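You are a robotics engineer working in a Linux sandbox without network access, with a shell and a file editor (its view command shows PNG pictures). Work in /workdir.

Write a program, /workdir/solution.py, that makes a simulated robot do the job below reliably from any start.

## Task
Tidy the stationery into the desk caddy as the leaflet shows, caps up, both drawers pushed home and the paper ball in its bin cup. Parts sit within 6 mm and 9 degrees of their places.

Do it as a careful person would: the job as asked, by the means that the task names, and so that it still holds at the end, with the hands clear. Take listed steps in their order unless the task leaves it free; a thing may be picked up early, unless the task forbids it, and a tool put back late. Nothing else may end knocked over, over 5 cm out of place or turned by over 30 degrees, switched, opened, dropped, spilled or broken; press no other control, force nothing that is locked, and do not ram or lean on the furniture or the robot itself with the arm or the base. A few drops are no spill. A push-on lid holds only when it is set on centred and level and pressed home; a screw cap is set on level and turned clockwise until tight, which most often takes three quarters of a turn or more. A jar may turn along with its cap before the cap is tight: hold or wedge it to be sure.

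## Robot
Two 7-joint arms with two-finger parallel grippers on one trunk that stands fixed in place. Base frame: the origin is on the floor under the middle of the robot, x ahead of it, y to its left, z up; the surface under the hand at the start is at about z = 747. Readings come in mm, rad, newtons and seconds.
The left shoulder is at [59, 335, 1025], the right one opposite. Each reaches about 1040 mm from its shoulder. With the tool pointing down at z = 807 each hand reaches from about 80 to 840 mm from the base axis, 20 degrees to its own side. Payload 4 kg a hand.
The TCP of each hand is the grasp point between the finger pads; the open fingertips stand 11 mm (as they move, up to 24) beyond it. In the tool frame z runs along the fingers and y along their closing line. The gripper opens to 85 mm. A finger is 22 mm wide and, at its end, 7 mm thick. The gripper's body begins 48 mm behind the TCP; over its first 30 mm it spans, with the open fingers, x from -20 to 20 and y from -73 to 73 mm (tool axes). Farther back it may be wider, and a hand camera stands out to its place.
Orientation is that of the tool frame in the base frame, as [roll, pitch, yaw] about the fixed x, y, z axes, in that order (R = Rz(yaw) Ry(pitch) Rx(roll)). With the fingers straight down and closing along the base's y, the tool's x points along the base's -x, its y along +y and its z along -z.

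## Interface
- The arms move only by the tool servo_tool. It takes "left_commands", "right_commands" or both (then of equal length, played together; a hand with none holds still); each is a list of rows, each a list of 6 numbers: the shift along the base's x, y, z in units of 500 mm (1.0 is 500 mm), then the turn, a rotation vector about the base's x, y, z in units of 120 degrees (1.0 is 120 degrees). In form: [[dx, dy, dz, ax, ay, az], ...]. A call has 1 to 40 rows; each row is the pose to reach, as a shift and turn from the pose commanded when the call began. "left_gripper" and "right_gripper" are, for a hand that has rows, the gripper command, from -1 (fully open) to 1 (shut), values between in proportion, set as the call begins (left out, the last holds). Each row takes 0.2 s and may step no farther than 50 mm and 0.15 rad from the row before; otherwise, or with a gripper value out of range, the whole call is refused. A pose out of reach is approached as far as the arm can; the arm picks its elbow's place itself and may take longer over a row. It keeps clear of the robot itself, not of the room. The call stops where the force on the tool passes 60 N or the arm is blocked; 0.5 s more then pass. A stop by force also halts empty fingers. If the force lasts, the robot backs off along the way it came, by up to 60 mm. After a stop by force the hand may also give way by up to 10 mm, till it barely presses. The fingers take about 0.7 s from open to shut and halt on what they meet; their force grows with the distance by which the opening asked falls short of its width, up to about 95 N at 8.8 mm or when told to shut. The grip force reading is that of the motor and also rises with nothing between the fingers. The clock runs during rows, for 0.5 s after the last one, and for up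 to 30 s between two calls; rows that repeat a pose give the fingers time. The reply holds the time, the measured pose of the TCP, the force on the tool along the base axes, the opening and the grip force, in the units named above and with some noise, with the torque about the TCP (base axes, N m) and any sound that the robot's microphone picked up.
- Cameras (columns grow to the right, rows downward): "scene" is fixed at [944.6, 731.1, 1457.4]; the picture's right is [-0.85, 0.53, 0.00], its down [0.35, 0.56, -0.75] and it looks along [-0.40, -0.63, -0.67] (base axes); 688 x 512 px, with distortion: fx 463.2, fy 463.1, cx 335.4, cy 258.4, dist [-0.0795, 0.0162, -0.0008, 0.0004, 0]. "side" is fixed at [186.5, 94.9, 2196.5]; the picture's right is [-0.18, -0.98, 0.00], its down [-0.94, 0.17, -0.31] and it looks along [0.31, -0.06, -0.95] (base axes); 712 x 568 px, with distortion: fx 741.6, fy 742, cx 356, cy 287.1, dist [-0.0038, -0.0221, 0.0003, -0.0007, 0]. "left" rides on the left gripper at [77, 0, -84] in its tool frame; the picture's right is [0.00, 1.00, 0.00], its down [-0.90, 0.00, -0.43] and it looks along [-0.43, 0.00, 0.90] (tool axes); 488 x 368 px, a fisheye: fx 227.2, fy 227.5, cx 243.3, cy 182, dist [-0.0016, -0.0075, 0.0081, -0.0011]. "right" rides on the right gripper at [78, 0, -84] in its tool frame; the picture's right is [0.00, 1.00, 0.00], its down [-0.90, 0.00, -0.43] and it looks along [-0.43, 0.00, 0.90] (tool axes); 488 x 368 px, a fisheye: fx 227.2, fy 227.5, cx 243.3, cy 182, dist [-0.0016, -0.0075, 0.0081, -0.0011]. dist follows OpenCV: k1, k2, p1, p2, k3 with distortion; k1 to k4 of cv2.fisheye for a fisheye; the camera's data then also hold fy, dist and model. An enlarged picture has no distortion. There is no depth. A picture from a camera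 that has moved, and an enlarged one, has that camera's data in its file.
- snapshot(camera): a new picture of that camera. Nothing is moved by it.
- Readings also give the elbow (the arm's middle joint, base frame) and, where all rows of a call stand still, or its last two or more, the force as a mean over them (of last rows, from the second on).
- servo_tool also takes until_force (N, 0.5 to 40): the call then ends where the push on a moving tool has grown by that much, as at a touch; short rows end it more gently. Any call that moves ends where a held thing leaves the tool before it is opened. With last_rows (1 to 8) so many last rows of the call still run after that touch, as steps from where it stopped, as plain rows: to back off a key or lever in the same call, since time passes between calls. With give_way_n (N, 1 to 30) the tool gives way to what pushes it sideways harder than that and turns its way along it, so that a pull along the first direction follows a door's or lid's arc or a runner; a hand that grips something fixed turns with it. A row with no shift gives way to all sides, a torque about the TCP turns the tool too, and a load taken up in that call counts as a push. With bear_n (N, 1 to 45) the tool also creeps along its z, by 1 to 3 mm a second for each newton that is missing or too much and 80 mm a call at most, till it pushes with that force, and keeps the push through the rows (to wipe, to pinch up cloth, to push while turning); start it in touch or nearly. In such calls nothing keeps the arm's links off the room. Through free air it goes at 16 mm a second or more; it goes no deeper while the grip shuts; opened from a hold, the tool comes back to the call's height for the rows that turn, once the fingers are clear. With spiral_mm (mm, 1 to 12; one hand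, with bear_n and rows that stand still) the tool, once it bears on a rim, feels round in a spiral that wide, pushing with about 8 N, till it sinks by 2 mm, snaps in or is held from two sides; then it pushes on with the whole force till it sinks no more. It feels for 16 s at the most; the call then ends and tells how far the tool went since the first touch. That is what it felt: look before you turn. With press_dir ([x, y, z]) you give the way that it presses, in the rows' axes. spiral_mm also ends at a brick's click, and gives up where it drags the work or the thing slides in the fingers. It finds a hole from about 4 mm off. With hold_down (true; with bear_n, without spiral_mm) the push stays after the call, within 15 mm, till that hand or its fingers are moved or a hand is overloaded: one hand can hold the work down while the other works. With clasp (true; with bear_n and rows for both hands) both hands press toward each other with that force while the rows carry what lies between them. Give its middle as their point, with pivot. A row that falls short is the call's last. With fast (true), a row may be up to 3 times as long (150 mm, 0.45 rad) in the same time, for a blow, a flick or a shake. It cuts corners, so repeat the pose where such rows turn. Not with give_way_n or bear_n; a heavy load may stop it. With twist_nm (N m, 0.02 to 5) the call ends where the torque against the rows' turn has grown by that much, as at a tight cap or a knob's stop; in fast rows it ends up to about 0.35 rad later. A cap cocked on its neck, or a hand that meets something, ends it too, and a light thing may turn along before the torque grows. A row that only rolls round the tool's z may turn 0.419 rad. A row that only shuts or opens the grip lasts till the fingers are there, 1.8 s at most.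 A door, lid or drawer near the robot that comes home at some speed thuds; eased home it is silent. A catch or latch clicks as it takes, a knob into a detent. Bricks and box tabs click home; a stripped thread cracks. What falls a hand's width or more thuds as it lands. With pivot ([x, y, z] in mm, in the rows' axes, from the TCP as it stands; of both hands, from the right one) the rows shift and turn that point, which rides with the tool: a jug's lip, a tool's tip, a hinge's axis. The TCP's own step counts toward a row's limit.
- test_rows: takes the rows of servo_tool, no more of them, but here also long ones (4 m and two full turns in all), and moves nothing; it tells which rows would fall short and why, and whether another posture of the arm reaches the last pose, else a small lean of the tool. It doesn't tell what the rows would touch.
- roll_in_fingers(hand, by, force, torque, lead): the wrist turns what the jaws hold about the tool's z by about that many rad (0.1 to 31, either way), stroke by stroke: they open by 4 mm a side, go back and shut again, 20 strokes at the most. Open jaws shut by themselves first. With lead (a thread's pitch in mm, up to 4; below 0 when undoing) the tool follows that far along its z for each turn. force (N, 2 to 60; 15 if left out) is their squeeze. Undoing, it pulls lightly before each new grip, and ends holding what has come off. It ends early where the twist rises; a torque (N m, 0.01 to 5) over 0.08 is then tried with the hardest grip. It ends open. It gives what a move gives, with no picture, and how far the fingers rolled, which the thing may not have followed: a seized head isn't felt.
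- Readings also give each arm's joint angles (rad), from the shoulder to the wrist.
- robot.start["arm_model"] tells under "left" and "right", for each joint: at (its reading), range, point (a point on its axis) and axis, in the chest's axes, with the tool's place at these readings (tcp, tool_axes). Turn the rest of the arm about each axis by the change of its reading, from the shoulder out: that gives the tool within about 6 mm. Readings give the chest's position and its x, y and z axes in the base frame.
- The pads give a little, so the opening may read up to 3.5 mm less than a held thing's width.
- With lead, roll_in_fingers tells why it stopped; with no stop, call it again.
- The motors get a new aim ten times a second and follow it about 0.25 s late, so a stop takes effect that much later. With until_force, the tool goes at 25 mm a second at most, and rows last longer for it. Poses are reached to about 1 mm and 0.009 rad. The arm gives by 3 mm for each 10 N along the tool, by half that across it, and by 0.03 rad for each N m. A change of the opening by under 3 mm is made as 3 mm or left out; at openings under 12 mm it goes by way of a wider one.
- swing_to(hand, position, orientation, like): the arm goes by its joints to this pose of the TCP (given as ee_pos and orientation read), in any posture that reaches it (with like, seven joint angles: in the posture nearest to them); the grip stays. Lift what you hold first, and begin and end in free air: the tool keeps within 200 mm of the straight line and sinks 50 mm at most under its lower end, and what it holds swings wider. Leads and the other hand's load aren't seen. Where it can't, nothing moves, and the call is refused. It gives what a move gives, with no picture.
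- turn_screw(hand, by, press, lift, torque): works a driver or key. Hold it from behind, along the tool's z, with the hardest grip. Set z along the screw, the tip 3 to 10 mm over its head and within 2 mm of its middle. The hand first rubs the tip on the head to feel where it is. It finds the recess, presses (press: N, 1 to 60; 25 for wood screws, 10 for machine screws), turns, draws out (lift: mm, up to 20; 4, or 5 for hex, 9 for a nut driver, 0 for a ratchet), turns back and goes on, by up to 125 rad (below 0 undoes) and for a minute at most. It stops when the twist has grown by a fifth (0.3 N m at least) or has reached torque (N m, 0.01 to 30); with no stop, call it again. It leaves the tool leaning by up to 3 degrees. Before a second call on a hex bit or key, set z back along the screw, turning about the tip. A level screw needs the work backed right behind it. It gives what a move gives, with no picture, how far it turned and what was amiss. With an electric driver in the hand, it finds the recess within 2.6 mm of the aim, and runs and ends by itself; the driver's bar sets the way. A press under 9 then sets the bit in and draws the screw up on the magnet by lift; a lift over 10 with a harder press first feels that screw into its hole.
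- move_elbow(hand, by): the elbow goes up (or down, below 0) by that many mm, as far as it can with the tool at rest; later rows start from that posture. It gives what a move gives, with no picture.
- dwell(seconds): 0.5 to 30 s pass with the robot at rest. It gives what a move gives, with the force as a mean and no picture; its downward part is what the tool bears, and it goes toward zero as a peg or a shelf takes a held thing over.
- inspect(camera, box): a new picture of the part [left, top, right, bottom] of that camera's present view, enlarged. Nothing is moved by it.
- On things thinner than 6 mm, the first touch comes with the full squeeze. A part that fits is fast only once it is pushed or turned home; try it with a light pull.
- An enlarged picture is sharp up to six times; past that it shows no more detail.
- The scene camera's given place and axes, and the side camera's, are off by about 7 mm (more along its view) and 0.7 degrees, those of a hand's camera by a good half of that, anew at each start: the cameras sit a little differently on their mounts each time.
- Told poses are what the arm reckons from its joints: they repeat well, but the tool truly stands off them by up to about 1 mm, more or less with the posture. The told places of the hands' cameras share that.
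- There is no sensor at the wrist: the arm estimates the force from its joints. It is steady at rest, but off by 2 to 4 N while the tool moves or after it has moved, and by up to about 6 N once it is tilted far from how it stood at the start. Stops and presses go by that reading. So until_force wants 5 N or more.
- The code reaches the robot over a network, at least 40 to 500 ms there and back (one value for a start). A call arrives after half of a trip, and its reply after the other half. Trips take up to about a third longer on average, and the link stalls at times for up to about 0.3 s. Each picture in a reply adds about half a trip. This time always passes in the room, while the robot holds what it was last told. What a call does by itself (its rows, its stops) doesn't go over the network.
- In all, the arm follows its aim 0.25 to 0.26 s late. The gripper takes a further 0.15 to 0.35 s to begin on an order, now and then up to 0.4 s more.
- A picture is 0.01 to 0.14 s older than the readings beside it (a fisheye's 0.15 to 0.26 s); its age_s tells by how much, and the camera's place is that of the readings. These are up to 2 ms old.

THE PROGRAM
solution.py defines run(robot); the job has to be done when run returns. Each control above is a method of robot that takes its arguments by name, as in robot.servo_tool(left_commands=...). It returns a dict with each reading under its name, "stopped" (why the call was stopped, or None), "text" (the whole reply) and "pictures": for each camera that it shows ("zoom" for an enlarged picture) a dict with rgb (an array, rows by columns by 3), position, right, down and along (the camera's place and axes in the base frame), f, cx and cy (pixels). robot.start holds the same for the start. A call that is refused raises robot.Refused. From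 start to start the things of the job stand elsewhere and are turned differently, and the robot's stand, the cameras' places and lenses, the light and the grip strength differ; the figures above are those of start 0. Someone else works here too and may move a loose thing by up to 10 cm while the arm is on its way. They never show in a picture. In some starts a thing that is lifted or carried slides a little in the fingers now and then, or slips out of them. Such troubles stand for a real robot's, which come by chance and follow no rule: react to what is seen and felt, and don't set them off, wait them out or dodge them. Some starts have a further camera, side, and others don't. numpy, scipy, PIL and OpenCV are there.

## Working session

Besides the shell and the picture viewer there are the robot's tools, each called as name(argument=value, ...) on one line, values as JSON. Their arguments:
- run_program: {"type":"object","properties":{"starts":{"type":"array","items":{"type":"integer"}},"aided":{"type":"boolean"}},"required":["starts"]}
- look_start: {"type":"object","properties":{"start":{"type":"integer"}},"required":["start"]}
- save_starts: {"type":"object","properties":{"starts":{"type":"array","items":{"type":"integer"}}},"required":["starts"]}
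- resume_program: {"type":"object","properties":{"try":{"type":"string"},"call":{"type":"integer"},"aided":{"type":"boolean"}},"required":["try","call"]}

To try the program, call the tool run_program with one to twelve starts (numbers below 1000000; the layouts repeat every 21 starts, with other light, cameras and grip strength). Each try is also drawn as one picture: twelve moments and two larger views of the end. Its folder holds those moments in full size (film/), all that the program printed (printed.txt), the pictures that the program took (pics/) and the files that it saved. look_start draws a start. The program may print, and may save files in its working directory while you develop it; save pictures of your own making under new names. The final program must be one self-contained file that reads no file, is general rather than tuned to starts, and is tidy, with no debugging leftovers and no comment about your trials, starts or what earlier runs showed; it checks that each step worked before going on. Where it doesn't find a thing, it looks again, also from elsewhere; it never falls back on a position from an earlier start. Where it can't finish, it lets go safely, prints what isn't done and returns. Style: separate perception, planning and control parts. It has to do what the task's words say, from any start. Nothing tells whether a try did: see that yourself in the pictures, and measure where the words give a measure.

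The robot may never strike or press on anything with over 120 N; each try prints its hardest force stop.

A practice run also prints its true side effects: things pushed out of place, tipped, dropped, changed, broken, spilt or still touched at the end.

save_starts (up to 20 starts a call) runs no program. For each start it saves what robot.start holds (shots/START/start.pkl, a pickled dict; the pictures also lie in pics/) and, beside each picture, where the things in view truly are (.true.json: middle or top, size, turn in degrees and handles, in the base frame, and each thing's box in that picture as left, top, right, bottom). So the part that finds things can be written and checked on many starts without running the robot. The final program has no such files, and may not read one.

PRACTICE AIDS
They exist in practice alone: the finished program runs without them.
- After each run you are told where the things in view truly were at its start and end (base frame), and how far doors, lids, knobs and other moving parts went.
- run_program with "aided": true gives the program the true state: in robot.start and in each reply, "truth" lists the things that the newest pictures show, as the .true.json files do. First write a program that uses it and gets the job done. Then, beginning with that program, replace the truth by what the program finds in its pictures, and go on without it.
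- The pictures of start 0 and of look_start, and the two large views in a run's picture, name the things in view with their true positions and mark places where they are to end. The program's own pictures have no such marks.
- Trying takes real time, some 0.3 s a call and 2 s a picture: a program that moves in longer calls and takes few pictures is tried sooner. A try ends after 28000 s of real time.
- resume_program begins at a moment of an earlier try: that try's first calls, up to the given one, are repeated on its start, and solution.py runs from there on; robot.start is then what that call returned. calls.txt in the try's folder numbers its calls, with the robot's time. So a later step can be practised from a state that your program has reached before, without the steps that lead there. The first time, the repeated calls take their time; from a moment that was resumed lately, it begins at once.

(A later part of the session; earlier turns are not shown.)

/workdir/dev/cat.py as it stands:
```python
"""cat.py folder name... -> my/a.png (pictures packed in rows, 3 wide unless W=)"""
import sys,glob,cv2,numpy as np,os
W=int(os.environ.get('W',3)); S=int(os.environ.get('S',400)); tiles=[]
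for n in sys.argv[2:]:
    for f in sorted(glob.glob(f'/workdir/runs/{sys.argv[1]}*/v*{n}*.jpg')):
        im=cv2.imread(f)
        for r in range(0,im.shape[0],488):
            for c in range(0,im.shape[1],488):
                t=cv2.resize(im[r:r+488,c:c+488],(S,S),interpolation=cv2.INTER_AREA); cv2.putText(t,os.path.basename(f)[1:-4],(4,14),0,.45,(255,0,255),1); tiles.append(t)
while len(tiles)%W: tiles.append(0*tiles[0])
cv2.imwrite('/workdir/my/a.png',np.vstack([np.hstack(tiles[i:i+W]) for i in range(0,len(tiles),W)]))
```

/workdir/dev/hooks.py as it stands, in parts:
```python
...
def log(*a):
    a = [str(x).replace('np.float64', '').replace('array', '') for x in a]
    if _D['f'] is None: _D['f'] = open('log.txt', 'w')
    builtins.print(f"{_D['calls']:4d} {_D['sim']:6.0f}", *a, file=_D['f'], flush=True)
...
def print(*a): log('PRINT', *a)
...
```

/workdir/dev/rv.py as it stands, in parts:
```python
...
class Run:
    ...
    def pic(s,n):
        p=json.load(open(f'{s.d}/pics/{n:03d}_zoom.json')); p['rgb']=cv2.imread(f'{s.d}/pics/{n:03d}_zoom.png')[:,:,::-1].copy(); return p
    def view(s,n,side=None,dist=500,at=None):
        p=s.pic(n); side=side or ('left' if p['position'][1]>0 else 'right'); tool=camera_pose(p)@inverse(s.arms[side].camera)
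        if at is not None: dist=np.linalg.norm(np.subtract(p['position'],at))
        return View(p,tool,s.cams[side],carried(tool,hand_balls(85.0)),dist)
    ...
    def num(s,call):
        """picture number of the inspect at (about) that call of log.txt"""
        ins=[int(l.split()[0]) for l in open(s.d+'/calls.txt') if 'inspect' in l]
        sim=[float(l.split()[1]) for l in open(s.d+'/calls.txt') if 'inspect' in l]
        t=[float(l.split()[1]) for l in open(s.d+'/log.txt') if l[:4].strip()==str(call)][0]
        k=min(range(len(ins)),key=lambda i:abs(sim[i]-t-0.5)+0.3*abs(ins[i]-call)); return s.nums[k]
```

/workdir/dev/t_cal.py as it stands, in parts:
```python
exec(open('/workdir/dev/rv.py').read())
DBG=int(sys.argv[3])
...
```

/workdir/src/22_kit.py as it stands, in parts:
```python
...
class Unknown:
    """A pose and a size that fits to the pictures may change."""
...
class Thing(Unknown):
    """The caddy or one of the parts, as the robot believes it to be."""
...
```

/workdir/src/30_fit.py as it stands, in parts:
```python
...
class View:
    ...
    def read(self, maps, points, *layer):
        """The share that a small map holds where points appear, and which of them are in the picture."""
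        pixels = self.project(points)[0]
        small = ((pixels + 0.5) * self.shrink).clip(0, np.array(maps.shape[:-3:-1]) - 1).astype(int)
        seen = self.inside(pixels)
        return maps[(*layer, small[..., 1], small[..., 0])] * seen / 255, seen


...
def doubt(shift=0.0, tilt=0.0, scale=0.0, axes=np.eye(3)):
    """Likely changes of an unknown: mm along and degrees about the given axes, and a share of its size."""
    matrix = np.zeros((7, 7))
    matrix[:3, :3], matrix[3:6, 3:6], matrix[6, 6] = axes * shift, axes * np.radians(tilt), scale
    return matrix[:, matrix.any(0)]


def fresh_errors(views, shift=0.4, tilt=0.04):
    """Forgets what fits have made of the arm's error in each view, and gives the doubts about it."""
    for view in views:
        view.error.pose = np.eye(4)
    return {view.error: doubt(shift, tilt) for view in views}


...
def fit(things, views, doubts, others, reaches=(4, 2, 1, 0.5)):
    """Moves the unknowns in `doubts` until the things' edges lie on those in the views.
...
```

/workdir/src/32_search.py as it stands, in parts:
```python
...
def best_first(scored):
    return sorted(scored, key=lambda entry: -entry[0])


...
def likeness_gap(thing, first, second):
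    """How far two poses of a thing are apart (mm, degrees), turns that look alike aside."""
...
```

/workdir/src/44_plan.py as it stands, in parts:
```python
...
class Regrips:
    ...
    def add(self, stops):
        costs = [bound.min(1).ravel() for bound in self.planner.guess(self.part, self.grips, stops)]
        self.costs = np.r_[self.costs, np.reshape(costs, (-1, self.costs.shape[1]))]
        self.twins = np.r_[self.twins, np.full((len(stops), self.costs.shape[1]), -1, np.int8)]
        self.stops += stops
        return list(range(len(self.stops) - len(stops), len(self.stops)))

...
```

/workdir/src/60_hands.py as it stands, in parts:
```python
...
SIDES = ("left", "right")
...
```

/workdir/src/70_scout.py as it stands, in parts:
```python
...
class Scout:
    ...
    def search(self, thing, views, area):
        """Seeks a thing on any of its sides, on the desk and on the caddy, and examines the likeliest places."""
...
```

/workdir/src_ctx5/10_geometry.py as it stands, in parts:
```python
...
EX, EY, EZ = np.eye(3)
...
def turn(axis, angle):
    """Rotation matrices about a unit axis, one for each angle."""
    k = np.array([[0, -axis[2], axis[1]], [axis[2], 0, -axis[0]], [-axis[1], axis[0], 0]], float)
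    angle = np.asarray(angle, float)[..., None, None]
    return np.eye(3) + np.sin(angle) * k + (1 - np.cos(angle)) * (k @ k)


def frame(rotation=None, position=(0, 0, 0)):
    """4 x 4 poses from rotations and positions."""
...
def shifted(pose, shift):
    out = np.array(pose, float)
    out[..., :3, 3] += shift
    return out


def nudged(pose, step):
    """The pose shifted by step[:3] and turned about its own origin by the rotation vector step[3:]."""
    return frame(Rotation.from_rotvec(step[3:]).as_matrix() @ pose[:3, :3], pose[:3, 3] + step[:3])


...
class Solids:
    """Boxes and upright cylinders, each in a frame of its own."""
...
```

View /workdir/my/a.png

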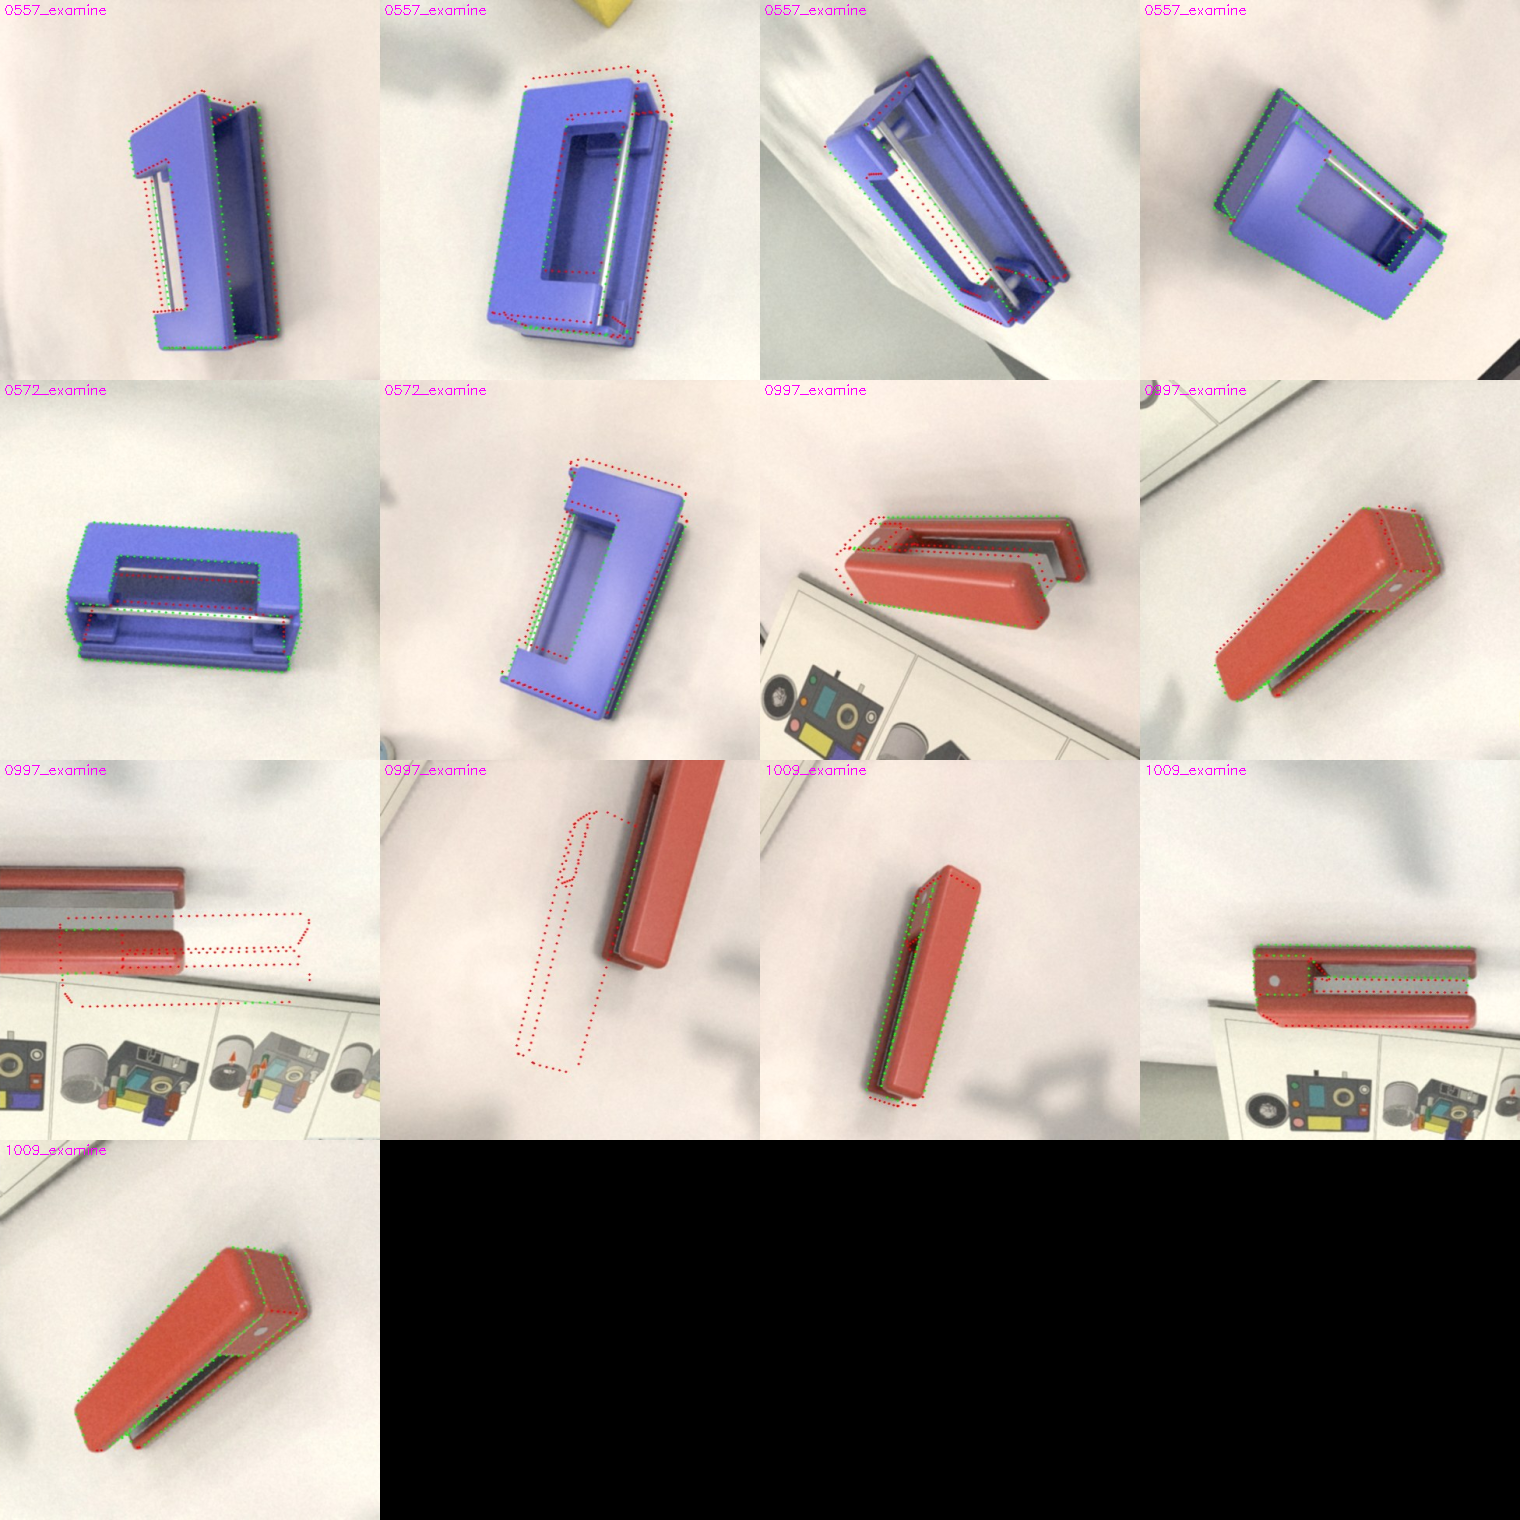

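```bash
cd /workdir && cat dev/rv.py; sed -n 1,55p dev/hooks.py; sed -n 1,75p src/30_fit.py
```

```text
"""views rebuilt from a run's pics"""
exec(open('/workdir/dev/sv.py').read())
import json,re,os
RUNS=sorted(d for d in glob.glob('/workdir/keep/0*') if glob.glob(d+'/state0*'))
class Run:
    def __init__(s,d):
        s.d=d=glob.glob('/workdir/keep/'+os.path.basename(d)+'*')[0]; s.n=int(d.split('start')[1]); s.st=st=pickle.load(open(sorted(glob.glob(d+'/state*'))[0],'rb'))
        s.cams={h:Camera(h) for h in SIDES}
        for h,c in s.cams.items(): c.pose,c.white=st['cams'][h]
        s.nums=sorted(int(os.path.basename(f).split('_')[0]) for f in glob.glob(d+'/pics/*_zoom.png'))
        s.leaflet=Solids(*st['leaflet']); s.level=st['level']; s.scale=st['things'][0][1]
        s.arms={h:Arm(h,dict(st['start'],pictures=st['pictures'])) for h in SIDES}
        T=[]
        for f in glob.glob(f'/workdir/shots/{s.n%21}/pics/*.true.json'):
            j=json.load(open(f)); j=j if isinstance(j,list) else j['things']
            T+=[t for t in j if not any(u['name']==t['name'] and u['centre']==t['centre'] for u in T)]
        s.true,s.Z,s.s=true_things(T)
    def pic(s,n):
        p=json.load(open(f'{s.d}/pics/{n:03d}_zoom.json')); p['rgb']=cv2.imread(f'{s.d}/pics/{n:03d}_zoom.png')[:,:,::-1].copy(); return p
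    def view(s,n,side=None,dist=500,at=None):
        p=s.pic(n); side=side or ('left' if p['position'][1]>0 else 'right'); tool=camera_pose(p)@inverse(s.arms[side].camera)
        if at is not None: dist=np.linalg.norm(np.subtract(p['position'],at))
        return View(p,tool,s.cams[side],carried(tool,hand_balls(85.0)),dist)
    def tiles(s): return [s.view(n,SIDES[i>=6]) for i,n in enumerate(s.nums[:12])]
    def num(s,call):
        """picture number of the inspect at (about) that call of log.txt"""
        ins=[int(l.split()[0]) for l in open(s.d+'/calls.txt') if 'inspect' in l]
        sim=[float(l.split()[1]) for l in open(s.d+'/calls.txt') if 'inspect' in l]
        t=[float(l.split()[1]) for l in open(s.d+'/log.txt') if l[:4].strip()==str(call)][0]
        k=min(range(len(ins)),key=lambda i:abs(sim[i]-t-0.5)+0.3*abs(ins[i]-call)); return s.nums[k]
# ---- development hooks ----
import pickle, time, os, builtins, traceback
np.set_printoptions(precision=2, suppress=True, linewidth=200)
cv2.setNumThreads(1)
_D = dict(f=None, calls=0, truth={}, shown=0, t0=time.time(), job=None, sim=0)
def log(*a):
    a = [str(x).replace('np.float64', '').replace('array', '') for x in a]
    if _D['f'] is None: _D['f'] = open('log.txt', 'w')
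    builtins.print(f"{_D['calls']:4d} {_D['sim']:6.0f}", *a, file=_D['f'], flush=True)
def dev_reply(hands, control, args):
    _D['calls'] += 1; r = hands.reading; _D['sim'] = r['time_s']
    side = args.get('hand') or next((s for s in SIDES if s + '_commands' in args), None)
    if side is None: return
    if 'hand' in args:
        log('   swing', side[0], np.array(r[side + '_ee_pos']), 'qerr', round(np.abs(hands.joints(side) - args['like']).max(), 2), 'perr', round(np.linalg.norm(np.subtract(args['position'], r[side + '_ee_pos'])), 1), r[side + '_finger_force'], r['stopped'] or '')
    else:
        rows = args[side + '_commands']
        log('   line ', side[0], len(rows), np.array(rows[-1][:3]) * 500, np.array(r[side + '_ee_pos']), 'F', r[side + '_wrist_force'], 'w', r[side + '_gripper_width'], r[side + '_finger_force'],
            round(42.5 * (1 - args[side + '_gripper']), 1) if side + '_gripper' in args else '', r['stopped'] or '')
    for key in r:
        if 'sound' in key or 'heard' in key: log('   SOUND', key, r[key])
def print(*a): log('PRINT', *a)
_NAMES = {'desk caddy': 'caddy', 'pocket punch': 'punch', 'pocket stapler': 'stapler', 'sticky tape': 'tape', 'clip drawer': 'drawer', 'board marker': 'marker'}
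def dev_refused(hands, args, why):
    log('REFUSED', why, args.get('hand'), args.get('position'), np.array(args.get('like', [])), {s: hands.joints(s) for s in SIDES})
def dev_picture(reply):
    _D['calls'] += 1
    if reply.get('truth'): _D['now'] = reply['truth']
    for t in reply.get('truth') or []: _D['truth'].setdefault(_NAMES.get(t['name'], t['name']), []).append(t)
def dev_error(thing):
    name = thing.kind.name.split()[-1] if thing.kind.name.split()[-1] in ('drawer', 'marker') else thing.kind.name
    T = [t for t in _D.get('now', []) if _NAMES.get(t['name'], t['name']) == name] or _D['truth'].get(name, [])[-4:]
    if not T: return ''
    low, high = thing.shape.solids.bounds(); c = apply(thing.pose, [(low + high) / 2 * thing.scale])[0]
    t = min(T, key=lambda t: np.linalg.norm(c - t['centre']))
    yaw = np.degrees(np.arctan2(thing.pose[1, 0], thing.pose[0, 0]))
    return f"| err {c - t['centre']} dyaw {(yaw - t['yaw'] + 180) % 360 - 180:.0f} tilt {t['tilt']}" + (f" s {thing.scale:.4f}/{t['size'][0] / 263.5:.3f} foot {t['foot_top_z'][0]}" if name == 'caddy' else '')
def dev_note(tag, thing, *a):
    log(tag, thing.kind.name if thing else '', *a, dev_error(thing) if thing else '')
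def dev_plan(part, reaches, cost):
    log('plan', part.kind.name, round(cost, 1), ' > '.join(f"{r.side[0]}{np.degrees(np.arccos(-r.tool[2, 2])):.0f}/w{r.width:.0f}@{r.tool[:3, 3].round()}" + (f'out{r.stop.out}' if r.stop.out is not None else '') for r in reaches or []), f"rt {time.time() - _D['t0']:.0f}")
def dev_draw(view, things, others):
    im = view.image[:, :, ::-1].copy()
    im = (255 * (im / np.percentile(im, 99.5)).clip(0, 1) ** 0.7).astype(np.uint8)
    for t in things:
        m = Match(t, view, sum((u.solids(1.0) for u in things if u is not t), others), 3)
        if not len(m.points): continue
        near = (m.strength * np.exp(-0.5 * (m.offsets / np.maximum(1, t.shape.slack * m.fineness)[:, None]) ** 2)).max(1)
        for p, n in zip(m.pixels, near): cv2.circle(im, tuple(int(round(x * 16)) for x in p), 14, (0, 255, 0) if n > 0.4 else (0, 0, 255), -1, cv2.LINE_AA, 4)
    return cv2.resize(im, (488, 488))
def dev_show(tag, things, views, others):
    ims = [dev_draw(v, things, others) for v in views]
    while len(ims) > 4 and len(ims) % 4: ims.append(0 * ims[0])
    cv2.imwrite(f"v{_D['calls']:04d}_{tag}.jpg", np.vstack([np.hstack(ims[i:i + 4]) for i in range(0, len(ims), 4)]), [cv2.IMWRITE_JPEG_QUALITY, 88])
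def dev_skip(part): return part.kind.name not in CONFIG.get('only', [part.kind.name])
# ======================================================================================
# Perception
# ======================================================================================

# Hue (degrees), saturation and brightness of each colour against the desk's white, with soft limits.
COLOURS = {"green": ((112, 160), (0.33, 1), (0.15, 9)), "teal": ((162, 208), (0.35, 1), (0.15, 9)),
           "blue": ((220, 255), (0.33, 1), (0.15, 9)), "pink": ((-48, 0), (0.22, 0.55), (0.3, 9)),
           "red": ((-22, 15), (0.42, 1), (0.15, 9)), "red hinge": ((-22, 15), (0.42, 1), (0.3, 9)),
           "orange": ((10, 36), (0.5, 1), (0.3, 9)), "yellow": ((41, 70), (0.38, 1), (0.25, 9)),
           "beige": ((24, 62), (0.13, 0.38), (0.3, 9)), "dark": (None, (-1, 0.33), (-1, 0.58)),
           "pale": (None, (-1, 0.16), (0.55, 9)), "grey": (None, (-1, 0.18), (0.36, 9)),
           "paper": (None, (-1, 0.2), (0.45, 9)),
           "band": (None, (-1, 0.36), (-1, 0.48)), "steel": (None, (-1, 0.42), (-1, 0.6))}


def within(values, limits, softness):
    return np.clip(np.minimum(values - limits[0], limits[1] - values) / softness + 0.5, 0, 1)


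def told_pose(reading, side):
    return frame(Rotation.from_euler("xyz", reading[side + "_orientation"]).as_matrix(), reading[side + "_ee_pos"])


def camera_pose(picture):
    axes = np.array([picture[axis] for axis in ("right", "down", "along")]).T
    return frame(Rotation.from_matrix(axes).as_matrix(), picture["position"])


class Camera(Unknown):
    """A hand camera: its pose is the error of its mount, in the tool's axes."""

    def __init__(self, side):
        super().__init__()
        self.side = side
        self.white = np.full(3, 128, np.float32)
        self.error = Unknown()    # of the arm that carries it, in its present posture


class View:
    """An enlarged picture of a hand camera. The mount's error and the arm's correct its told pose."""

    def __init__(self, picture, tool, camera, balls, distance):
        self.image = cv2.GaussianBlur(picture["rgb"].astype(np.float32), (0, 0), 0.7)
        self.size = np.array(self.image.shape[1::-1])
        self.focal, self.centre = picture["f"], np.array([picture["cx"], picture["cy"]])
        self.told = camera_pose(picture)
        self.tool, self.camera, self.balls = tool, camera, balls
        self.error = camera.error
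        grey = self.image.mean(-1)
        self.grain = max(0.15, 1.5 * np.median(np.abs(grey[:, 2:] - grey[:, :-2])))
        self.shrink = min(1.0, 1.1 * distance / self.focal)
        self._likeness = {}

    @property
    def pose(self):
        axes = self.tool[:3, :3]
        pose = frame(axes @ self.camera.pose[:3, :3] @ axes.T @ self.told[:3, :3],
                     self.told[:3, 3] + axes @ self.camera.pose[:3, 3])
        return frame(self.error.pose[:3, :3] @ pose[:3, :3], pose[:3, 3] + self.error.pose[:3, 3])

    @property
    def eye(self):
        return self.pose[:3, 3]

    def project(self, points):
        """Pixels and depths of points (..., 3)."""
        pose = self.pose
        local = (points - pose[:3, 3]) @ pose[:3, :3]
        depth = np.maximum(local[..., 2], 1e-3)
        return self.centre + self.focal * local[..., :2] / depth[..., None], depth

    def rays(self, pixels):
        return unit(np.c_[(pixels - self.centre) / self.focal, np.ones(len(pixels))]) @ self.pose[:3, :3].T

    def inside(self, pixels, border=3):
```

```bash
cd /workdir && cat > dev/t_exam.py <<'E'
exec(open('/workdir/dev/rv.py').read())
def rank(thing,poses,views,err,measure=grade,reaches=(4,2,1,.5)):
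    out=[]
    for pose in poses:
        g=Thing(thing.kind,pose,thing.scale); e=fresh_errors(views,*err) if err else {}
        fit([g],views,{g:doubt((5,5,.7),(.2,.2,6))}|e,Solids(),reaches); out.append((measure(g,views,Solids()),g.pose)); fresh_errors(views)
    return best_first(out)
ERRS=[None,(0.15,0.01),(0.4,0.04)]
rows=[]
for d in sys.argv[1:]:
    R=Run(d); pos={}; done=set()
    for l in open(R.d+'/log.txt'):
        m=re.search(r'swing (\w) \[(.*?)\]',l) or re.search(r'line  (\w) \d+ \[.*?\] \[(.*?)\]',l)
        if m: pos[m[1]]=np.array(m[2].split(),float)
        m=re.match(r' *(\d+) +\d+ examine (.*?) (True|False)',l)
        if not m or m[2] in done or m[2] not in R.true or 'marker' in m[2] or 'drawer' in m[2]: continue
        done.add(m[2]); t=R.true[m[2]]; k=R.nums.index(R.num(int(m[1])))
        views=[]
        for n in R.nums[k-1:k+1]:
            c=[R.view(n,s,at=t.middle) for s in SIDES]; p=np.array(R.pic(n)['position'])
            dd=[abs(np.linalg.norm(pos[s[0]]-p)-114) for s in SIDES]
            views.append(c[int(np.argmin(dd))] if min(dd)<4 else c)
        if isinstance(views[1],list): continue
        if isinstance(views[0],list): views[0]=views[0][SIDES.index(views[1].camera.side)]
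        for v in views: v.error=Unknown()
        start=nudged(t.pose,[1,-1,0.3,0,0,.02]); flip=frame(turn(EZ,np.pi),t.middle*(2,2,0))@start; row=[]
        for e in ERRS:
            s,p=rank(t,[start],views,e,support)[0]; f=rank(t,[shifted(start,x) for x in([14,0,0],[0,14,0])],views,e,support)
            f=[a for a,q in f if likeness_gap(t,q,t.pose)[0]>6]
            mg=rank(t,[start],views,e)[0][0]-rank(t,[flip],views,e)[0][0] if m[2] in('punch','stapler') else np.nan
            row+=[s,likeness_gap(t,p,t.pose)[0],max(f,default=0),mg]
        if row[0]>.25: rows.append(row)
A=np.array(rows); print(len(A))
for i,e in enumerate(ERRS):
    print(e,*[f'{n} {np.nanpercentile(A[:,4*i+j],[0,10,50,90,100]).round(2)}' for j,n in enumerate(('support','err','false','margin'))])
E
OMP_NUM_THREADS=1 python3 dev/t_exam.py 026_start81 026_start73 026_start77 026_start82 025_start80 > /tmp/o1 2>&1 & OMP_NUM_THREADS=1 python3 dev/t_exam.py 026_start88 026_start99 025_start70 025_start72 024_start71; wait; cat /tmp/o1
```

```text
42
None support [0.46 0.55 0.73 0.86 0.91] err [0.28 0.48 0.95 1.86 2.74] false [0.06 0.17 0.25 0.39 0.59] margin [0.1  0.13 0.18 0.4  0.48]
(0.15, 0.01) support [0.48 0.57 0.77 0.87 0.93] err [0.17 0.51 0.96 1.85 2.65] false [0.06 0.17 0.25 0.4  0.59] margin [0.11 0.15 0.19 0.42 0.48]
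(0.4, 0.04) support [0.48 0.62 0.78 0.9  0.94] err [0.14 0.48 1.02 1.95 2.4 ] false [0.06 0.19 0.27 0.41 0.6 ] margin [0.11 0.15 0.18 0.41 0.48]
45
None support [0.37 0.5  0.69 0.82 0.9 ] err [0.37 0.66 1.46 2.82 3.95] false [0.13 0.17 0.27 0.43 0.52] margin [0.05 0.09 0.19 0.37 0.43]
(0.15, 0.01) support [0.38 0.49 0.71 0.85 0.92] err [0.37 0.58 1.38 2.63 4.03] false [0.13 0.17 0.27 0.42 0.52] margin [0.04 0.1  0.18 0.4  0.42]
(0.4, 0.04) support [0.39 0.61 0.73 0.88 0.92] err [0.37 0.57 1.34 2.44 3.62] false [0.15 0.18 0.28 0.43 0.52] margin [0.04 0.12 0.23 0.41 0.43]
```

```bash
cd /workdir && L(){ awk -v a=$2 -v b=$3 '$1>=a && $1<=b' keep/026_start$1/log.txt | grep -v "$4" | cut -c1-210; echo; }; L 99 170 226 zzz; L 99 915 960 "   swing"; L 88 560 600 "   swing"; W=4 S=330 python3 dev/cat.py 026_start88 0580
```

```text
 170    330    swing l [ 334.4  369.8 1058. ] qerr 0.1 perr 0.4 0.0 
 171    333    swing l [ 372.3  343.7 1058.9] qerr 0.1 perr 0.5 0.0 
 172    336    swing l [ 409.   332.2 1067.2] qerr 0.1 perr 0.5 0.0 
 174    337 held black drawer 0.65 [-0.1  -0.34  0.61 -0.3   0.24  0.06] False | err [ 0.22 -0.1  -0.97] dyaw -0 tilt 1
 175    340    line  r 11 [ -0.06   0.2  -41.41] [554.3 191.1 788. ] F [0.4, -0.7, -3.2] w 53.1 16.8  
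 176    342    line  r 5 [ 0.19 -0.01 -4.36] [554.6 191.2 784.2] F [-0.1, -1.0, -2.9] w 53.1 16.4  
 177    343    line  r 1 [0. 0. 0.] [554.7 191.2 784.2] F [-0.1, -1.0, -2.5] w 62.1 0.0 62.1 
 178    345    line  r 7 [ -7.12 -11.77  53.4 ] [548.  179.  838.3] F [-0.2, 2.0, -1.3] w 62.4 0.1  
 178    345 plan grey drawer 0.8 r0/w52@[399. -19. 788.] > r0/w52@[ 601. -208.  795.]out40 rt 339
 179    346    line  r 1 [0. 0. 0.] [548.1 179.2 837.9] F [0.0, 2.0, -1.1] w 62.4 0.1 62.1 
 180    349    swing r [480.1  85.6 840.2] qerr 0.02 perr 0.4 0.0 
 181    353    swing r [398.7 -18.9 843.1] qerr 0.02 perr 0.3 0.1 
 183    354 glance grey drawer 0.68 1.0 0.3 | err [-0.81  0.14 -0.55] dyaw -0 tilt 0
 184    357    line  r 14 [  1.16  -0.15 -55.34] [399.9 -19.  787.7] F [0.6, -0.7, -1.8] w 62.1 0.1  
 185    358    line  r 1 [0. 0. 0.] [400.  -18.9 788. ] F [0.8, -0.6, -1.7] w 53.1 16.9 50.1 
 186    360    line  r 5 [ 0.06  0.26 45.27] [400.3 -18.8 833.4] F [-0.2, -0.2, -3.9] w 53.1 16.8  
 188    361 held grey drawer 0.69 [-0.18 -0.09 -0.06  0.1   0.95 -0.15] False | err [ 0.39 -0.96 -0.65] dyaw -0 tilt 0
 188    361 plan grey drawer 0.5 r1/w52@[ 600. -208.  795.]out40 rt 350
 189    365    swing r [454.  -75.6 841.2] qerr 0.01 perr 0.9 17.2 
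 190    368    swing r [ 499.4 -136.8  853.6] qerr 0.02 perr 0.4 16.8 
 191    371    swing r [ 537.3 -200.3  871.8] qerr 0.03 perr 0.5 17.3 
 192    374    swing r [ 567.5 -266.3  894.7] qerr 0.03 perr 0.3 16.8 
 193    375    swing r [ 605.4 -273.1  854.3] qerr 0.02 perr 0.7 17.0 
 194    377    line  r 4 [ -0.03   0.18 -59.94] [ 606.4 -272.9  797. ] F [1.7, -0.1, 1.7] w 53.1 17.7  
 195    378    line  r 1 [-1.11  0.41 -2.48] [ 606.4 -272.7  796.1] F [1.9, 0.2, 4.2] w 53.1 16.8  
 198    382    swing l [ 486.5  294.7 1006.9] qerr 0.01 perr 0.6 0.0 
 199    385    swing l [558.9 187.9 961.2] qerr 0.01 perr 0.8 0.0 
 200    388    swing l [569.1  16.5 905.7] qerr 0.07 perr 0.5 0.1 
 201    391    swing l [ 482.5 -163.4  844.1] qerr 0.03 perr 0.3 0.0 
 205    392 held grey drawer 0.73 [-1.16  1.62 16.41 35.62  3.33  0.55] 0.12 | err [-0.24  0.25 -0.18] dyaw 0 tilt 36
 205    392 SETBACK grey drawer the caddy isn't where it was | err [-0.24  0.25 -0.18] dyaw 0 tilt 36
 205    392 PRINT Setback: the caddy isn't where it was
 206    397    swing l [533.5 -61.6 869.2] qerr 0.02 perr 0.6 0.0 
 209    401    swing l [554.3 -74.6 866.2] qerr 0.06 perr 0.5 0.1 
 210    403    swing l [539.2 -38.3 926.4] qerr 0.07 perr 0.6 0.2 
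 211    405    swing l [599.9  -7.4 902.6] qerr 0.03 perr 0.6 0.1 
 213    406 examine caddy True [(0.28)] | err [72.22 19.09  0.45] dyaw -0 tilt 0 s 0.9607/0.960 foot 759.0
 214    410    swing l [545.8 -67.8 902.5] qerr 0.02 perr 0.5 0.0 
 215    412    swing l [604.9 -72.8 948.5] qerr 0.0 perr 0.6 0.0 
 217    414 examine caddy True [(0.26)] | err [71.17 19.08  1.43] dyaw -0 tilt 0 s 0.9607/0.960 foot 759.0
 219    414 search  caddy [((0.6), ([ 532., -158.,  759.])), ((0.33), ([ 543., -194.,  761.])), ((0.31), ([ 533., -164.,  760.])), ((0.3), ([ 528., -159.,  761.])), ((0.29), ([ 568., -150.,  761.])), ((0.29), (
 220    421    swing l [593.8 -80.2 932.1] qerr 0.02 perr 0.4 0.0 
 221    424    swing l [597.6 -84.3 930.8] qerr 0.02 perr 0.3 0.2 
 222    427    swing l [618.3 -77.6 937.8] qerr 0.02 perr 0.3 0.1 
 225    431    swing l [498.8 -52.1 867.9] qerr 0.04 perr 0.8 0.1 
 226    434    swing l [473.2 -31.6 864.6] qerr 0.03 perr 0.4 0.0 

 917   1401 held paper ball 0.62 [ 0.84  0.2   2.98 -0.51  1.98  0.07] 0.74 | err [ -4.31   0.13 -12.77] dyaw 97 tilt 3
 918   1404    line  r 4 [ -2.23  -0.77 -14.18] [ 648.7 -108.2  899.3] F [1.1, -1.7, -0.8] w 24.0 7.0  
 923   1405 held paper ball 0.62 [ 0.26  0.18 -0.49  0.22 -0.89  0.06] 0.73 | err [ -4.18  -0.13 -13.74] dyaw 97 tilt 3
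 923   1405 miss  2.6 [-0.51  0.43 21.31  0.08 -0.69  0.22] 
 924   1408    line  r 7 [ 0.66 -0.16 -9.54] [ 649.8 -108.5  889.6] F [-0.9, -0.7, -2.7] w 24.0 7.7  
 929   1410 held paper ball 0.73 [1.82 0.28 5.05 0.04 0.3  0.14] 0.75 | err [-2.52 -0.21 -9.4 ] dyaw 98 tilt 3
 929   1410 miss  -2.0 [ 2.06  0.39 16.7   0.07  0.29 -0.12] 
 929   1410 JAM  -2.0 
 930   1412    line  r 2 [-2.21 -0.27  6.91] [ 647.7 -109.2  896.4] F [0.1, 0.7, -2.8] w 24.0 6.8  
 931   1412    line  r 1 [-0.04  0.11 -1.95] [ 647.5 -108.9  893.9] F [0.2, 0.1, -2.6] w 24.0 7.6  
 936   1414 held paper ball 0.67 [-0.18 -0.01  1.19 -0.7   2.66  0.12] 0.74 | err [-2.28  0.58 -7.93] dyaw 98 tilt 3
 936   1414 miss  3.6 [-0.5  -0.15 22.22 -0.62  2.95 -0.  ] 
 937   1417    line  r 8 [ -1.5   -0.31 -11.21] [ 646.4 -108.7  883.9] F [0.8, -0.4, -2.9] w 24.0 7.3  
 942   1418 held paper ball 0.81 [ 0.91  0.16  4.2  -0.12  0.74  0.12] 0.77 | err [-0.11  0.2  -3.52] dyaw 97 tilt 5
 942   1418 miss  -2.1 [ 1.26  0.67 16.59 -0.17  0.77  0.21] 
 942   1418 JAM  -2.1 
 943   1420    line  r 2 [-1.44 -0.4   7.52] [ 644.6 -109.2  891.5] F [0.0, -0.5, -0.9] w 24.0 7.5  
 944   1421    line  r 1 [ 0.03 -0.07 -2.18] [ 644.  -109.7  887.9] F [0.9, 0.6, -0.7] w 24.0 6.7  
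 949   1422 held paper ball 0.78 [ 0.19 -0.46  1.35 -0.15  1.35  0.05] 0.76 | err [ 0.28 -0.15 -3.1 ] dyaw 97 tilt 5
 949   1422 miss  3.4 [-0.49 -0.71 22.07 -0.13  1.4   0.22] 
 950   1426    line  r 8 [ -0.79   0.48 -11.26] [ 643.6 -109.   877.2] F [0.4, -0.5, 0.1] w 24.0 7.4  
 955   1427 held paper ball 0.76 [ 0.22 -0.49  0.44  0.12  0.29 -0.03] 0.79 | err [ 0.59  0.04 -2.2 ] dyaw 98 tilt 6
 955   1427 miss  -6.7 [ 0.08 -0.47 11.93  0.22  0.34 -0.21] 
 955   1427 entered  -6.7 
 956   1429    line  r 3 [-0.33  0.59 -8.07] [ 643.1 -108.3  868.7] F [-0.1, -1.0, 0.5] w 24.0 7.2  
 957   1431    line  r 5 [ 0.07 -0.04 -4.34] [ 643.3 -108.5  864.5] F [2.0, -0.1, -0.7] w 24.0 7.3  

 560   1036    line  r 7 [ -0.67  -0.25 -10.16] [ 759.8 -145.7  873.4] F [-0.7, -0.2, 0.5] w 55.3 23.4  
 565   1037 held punch 0.61 [-0.46  0.26  0.79  0.16 -0.24  1.01] 0.78 | err [0.11 0.88 0.2 ] dyaw 41 tilt 90
 565   1037 miss  -6.5 [-0.28 -0.43 38.14  0.15 -0.32  1.19] 
 565   1037 entered  -6.5 
 566   1043    line  r 9 [  0.64   0.14 -34.44] [ 760.3 -145.1  839.5] F [-1.1, -0.7, -0.7] w 55.3 23.8  
 567   1044    line  r 5 [-0.01 -0.01 -4.57] [ 760.5 -145.5  835.3] F [-1.2, -1.8, 0.0] w 55.3 23.2  
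 572   1046 held punch 0.64 [-0.1   0.4  -0.51 -0.34 -0.29  0.18] 0.73 | err [-0.53  1.15 -0.38] dyaw 13 tilt 90
 572   1046 miss  -45.0 [ 0.18  0.15 -0.33 -0.31 -0.27  0.42] 
 573   1050    line  r 1 [0. 0. 0.] [ 760.4 -144.9  834.2] F [-1.8, -0.4, 1.0] w 65.2 0.0 64.7 
 574   1052    line  r 7 [-26.55   8.23  46.76] [ 733.6 -136.8  881.9] F [-1.7, -1.3, 0.6] w 65.2 0.0  
 580   1063 examine punch True [(0.55)] | err [-3.48 -4.57  0.38] dyaw 83 tilt 90
 580   1063 NOT HOME punch [0.5 6.1 1.7] | err [-3.48 -4.57  0.38] dyaw 83 tilt 90
 580   1063 SETBACK punch the punch isn't home | err [-3.48 -4.57  0.38] dyaw 83 tilt 90
 580   1063 PRINT Setback: the punch isn't home
 584   1068 examine punch True [(0.57)] | err [0.4  2.51 0.64] dyaw 5 tilt 90
 585   1068 glance caddy 0.74 0.3 0.0 | err [ 0.48  0.23 -1.2 ] dyaw -0 tilt 0 s 0.9844/0.987 foot 750.0
 586   1068 glance paste stick 0.8 2.7 0.1 | err [-0.06  1.21  0.34] dyaw 91 tilt 0
 586   1068 DONE punch [0.8 2.  3.8] | err [0.4  2.51 0.64] dyaw 5 tilt 90
 586   1068 CHECKPOINT memo block rt 907 cpu 92
 596   1093 examine memo block False [(0.82)] | err [-0.24  1.11 -0.49] dyaw -180 tilt 0
 597   1093 glance caddy 0.77 0.3 0.0 | err [ 0.48  0.23 -1.2 ] dyaw -0 tilt 0 s 0.9844/0.987 foot 750.0
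 598   1093 glance paste stick 0.8 2.4 0.1 | err [-0.06  1.21  0.34] dyaw 91 tilt 0
 599   1093 glance paper ball 0.78 1.0 0.0 | err [-0.03  0.95 -2.14] dyaw 94 tilt 0
 600   1093 glance green marker 0.66 2.7 0.6 | err [-0.42  0.39 -0.28] dyaw -180 tilt 90
 600   1093 plan memo block 1.2 r30/w34@[ 660. -553.  827.] > r30/w34@[ 762. -205.  833.]out0 rt 923
```

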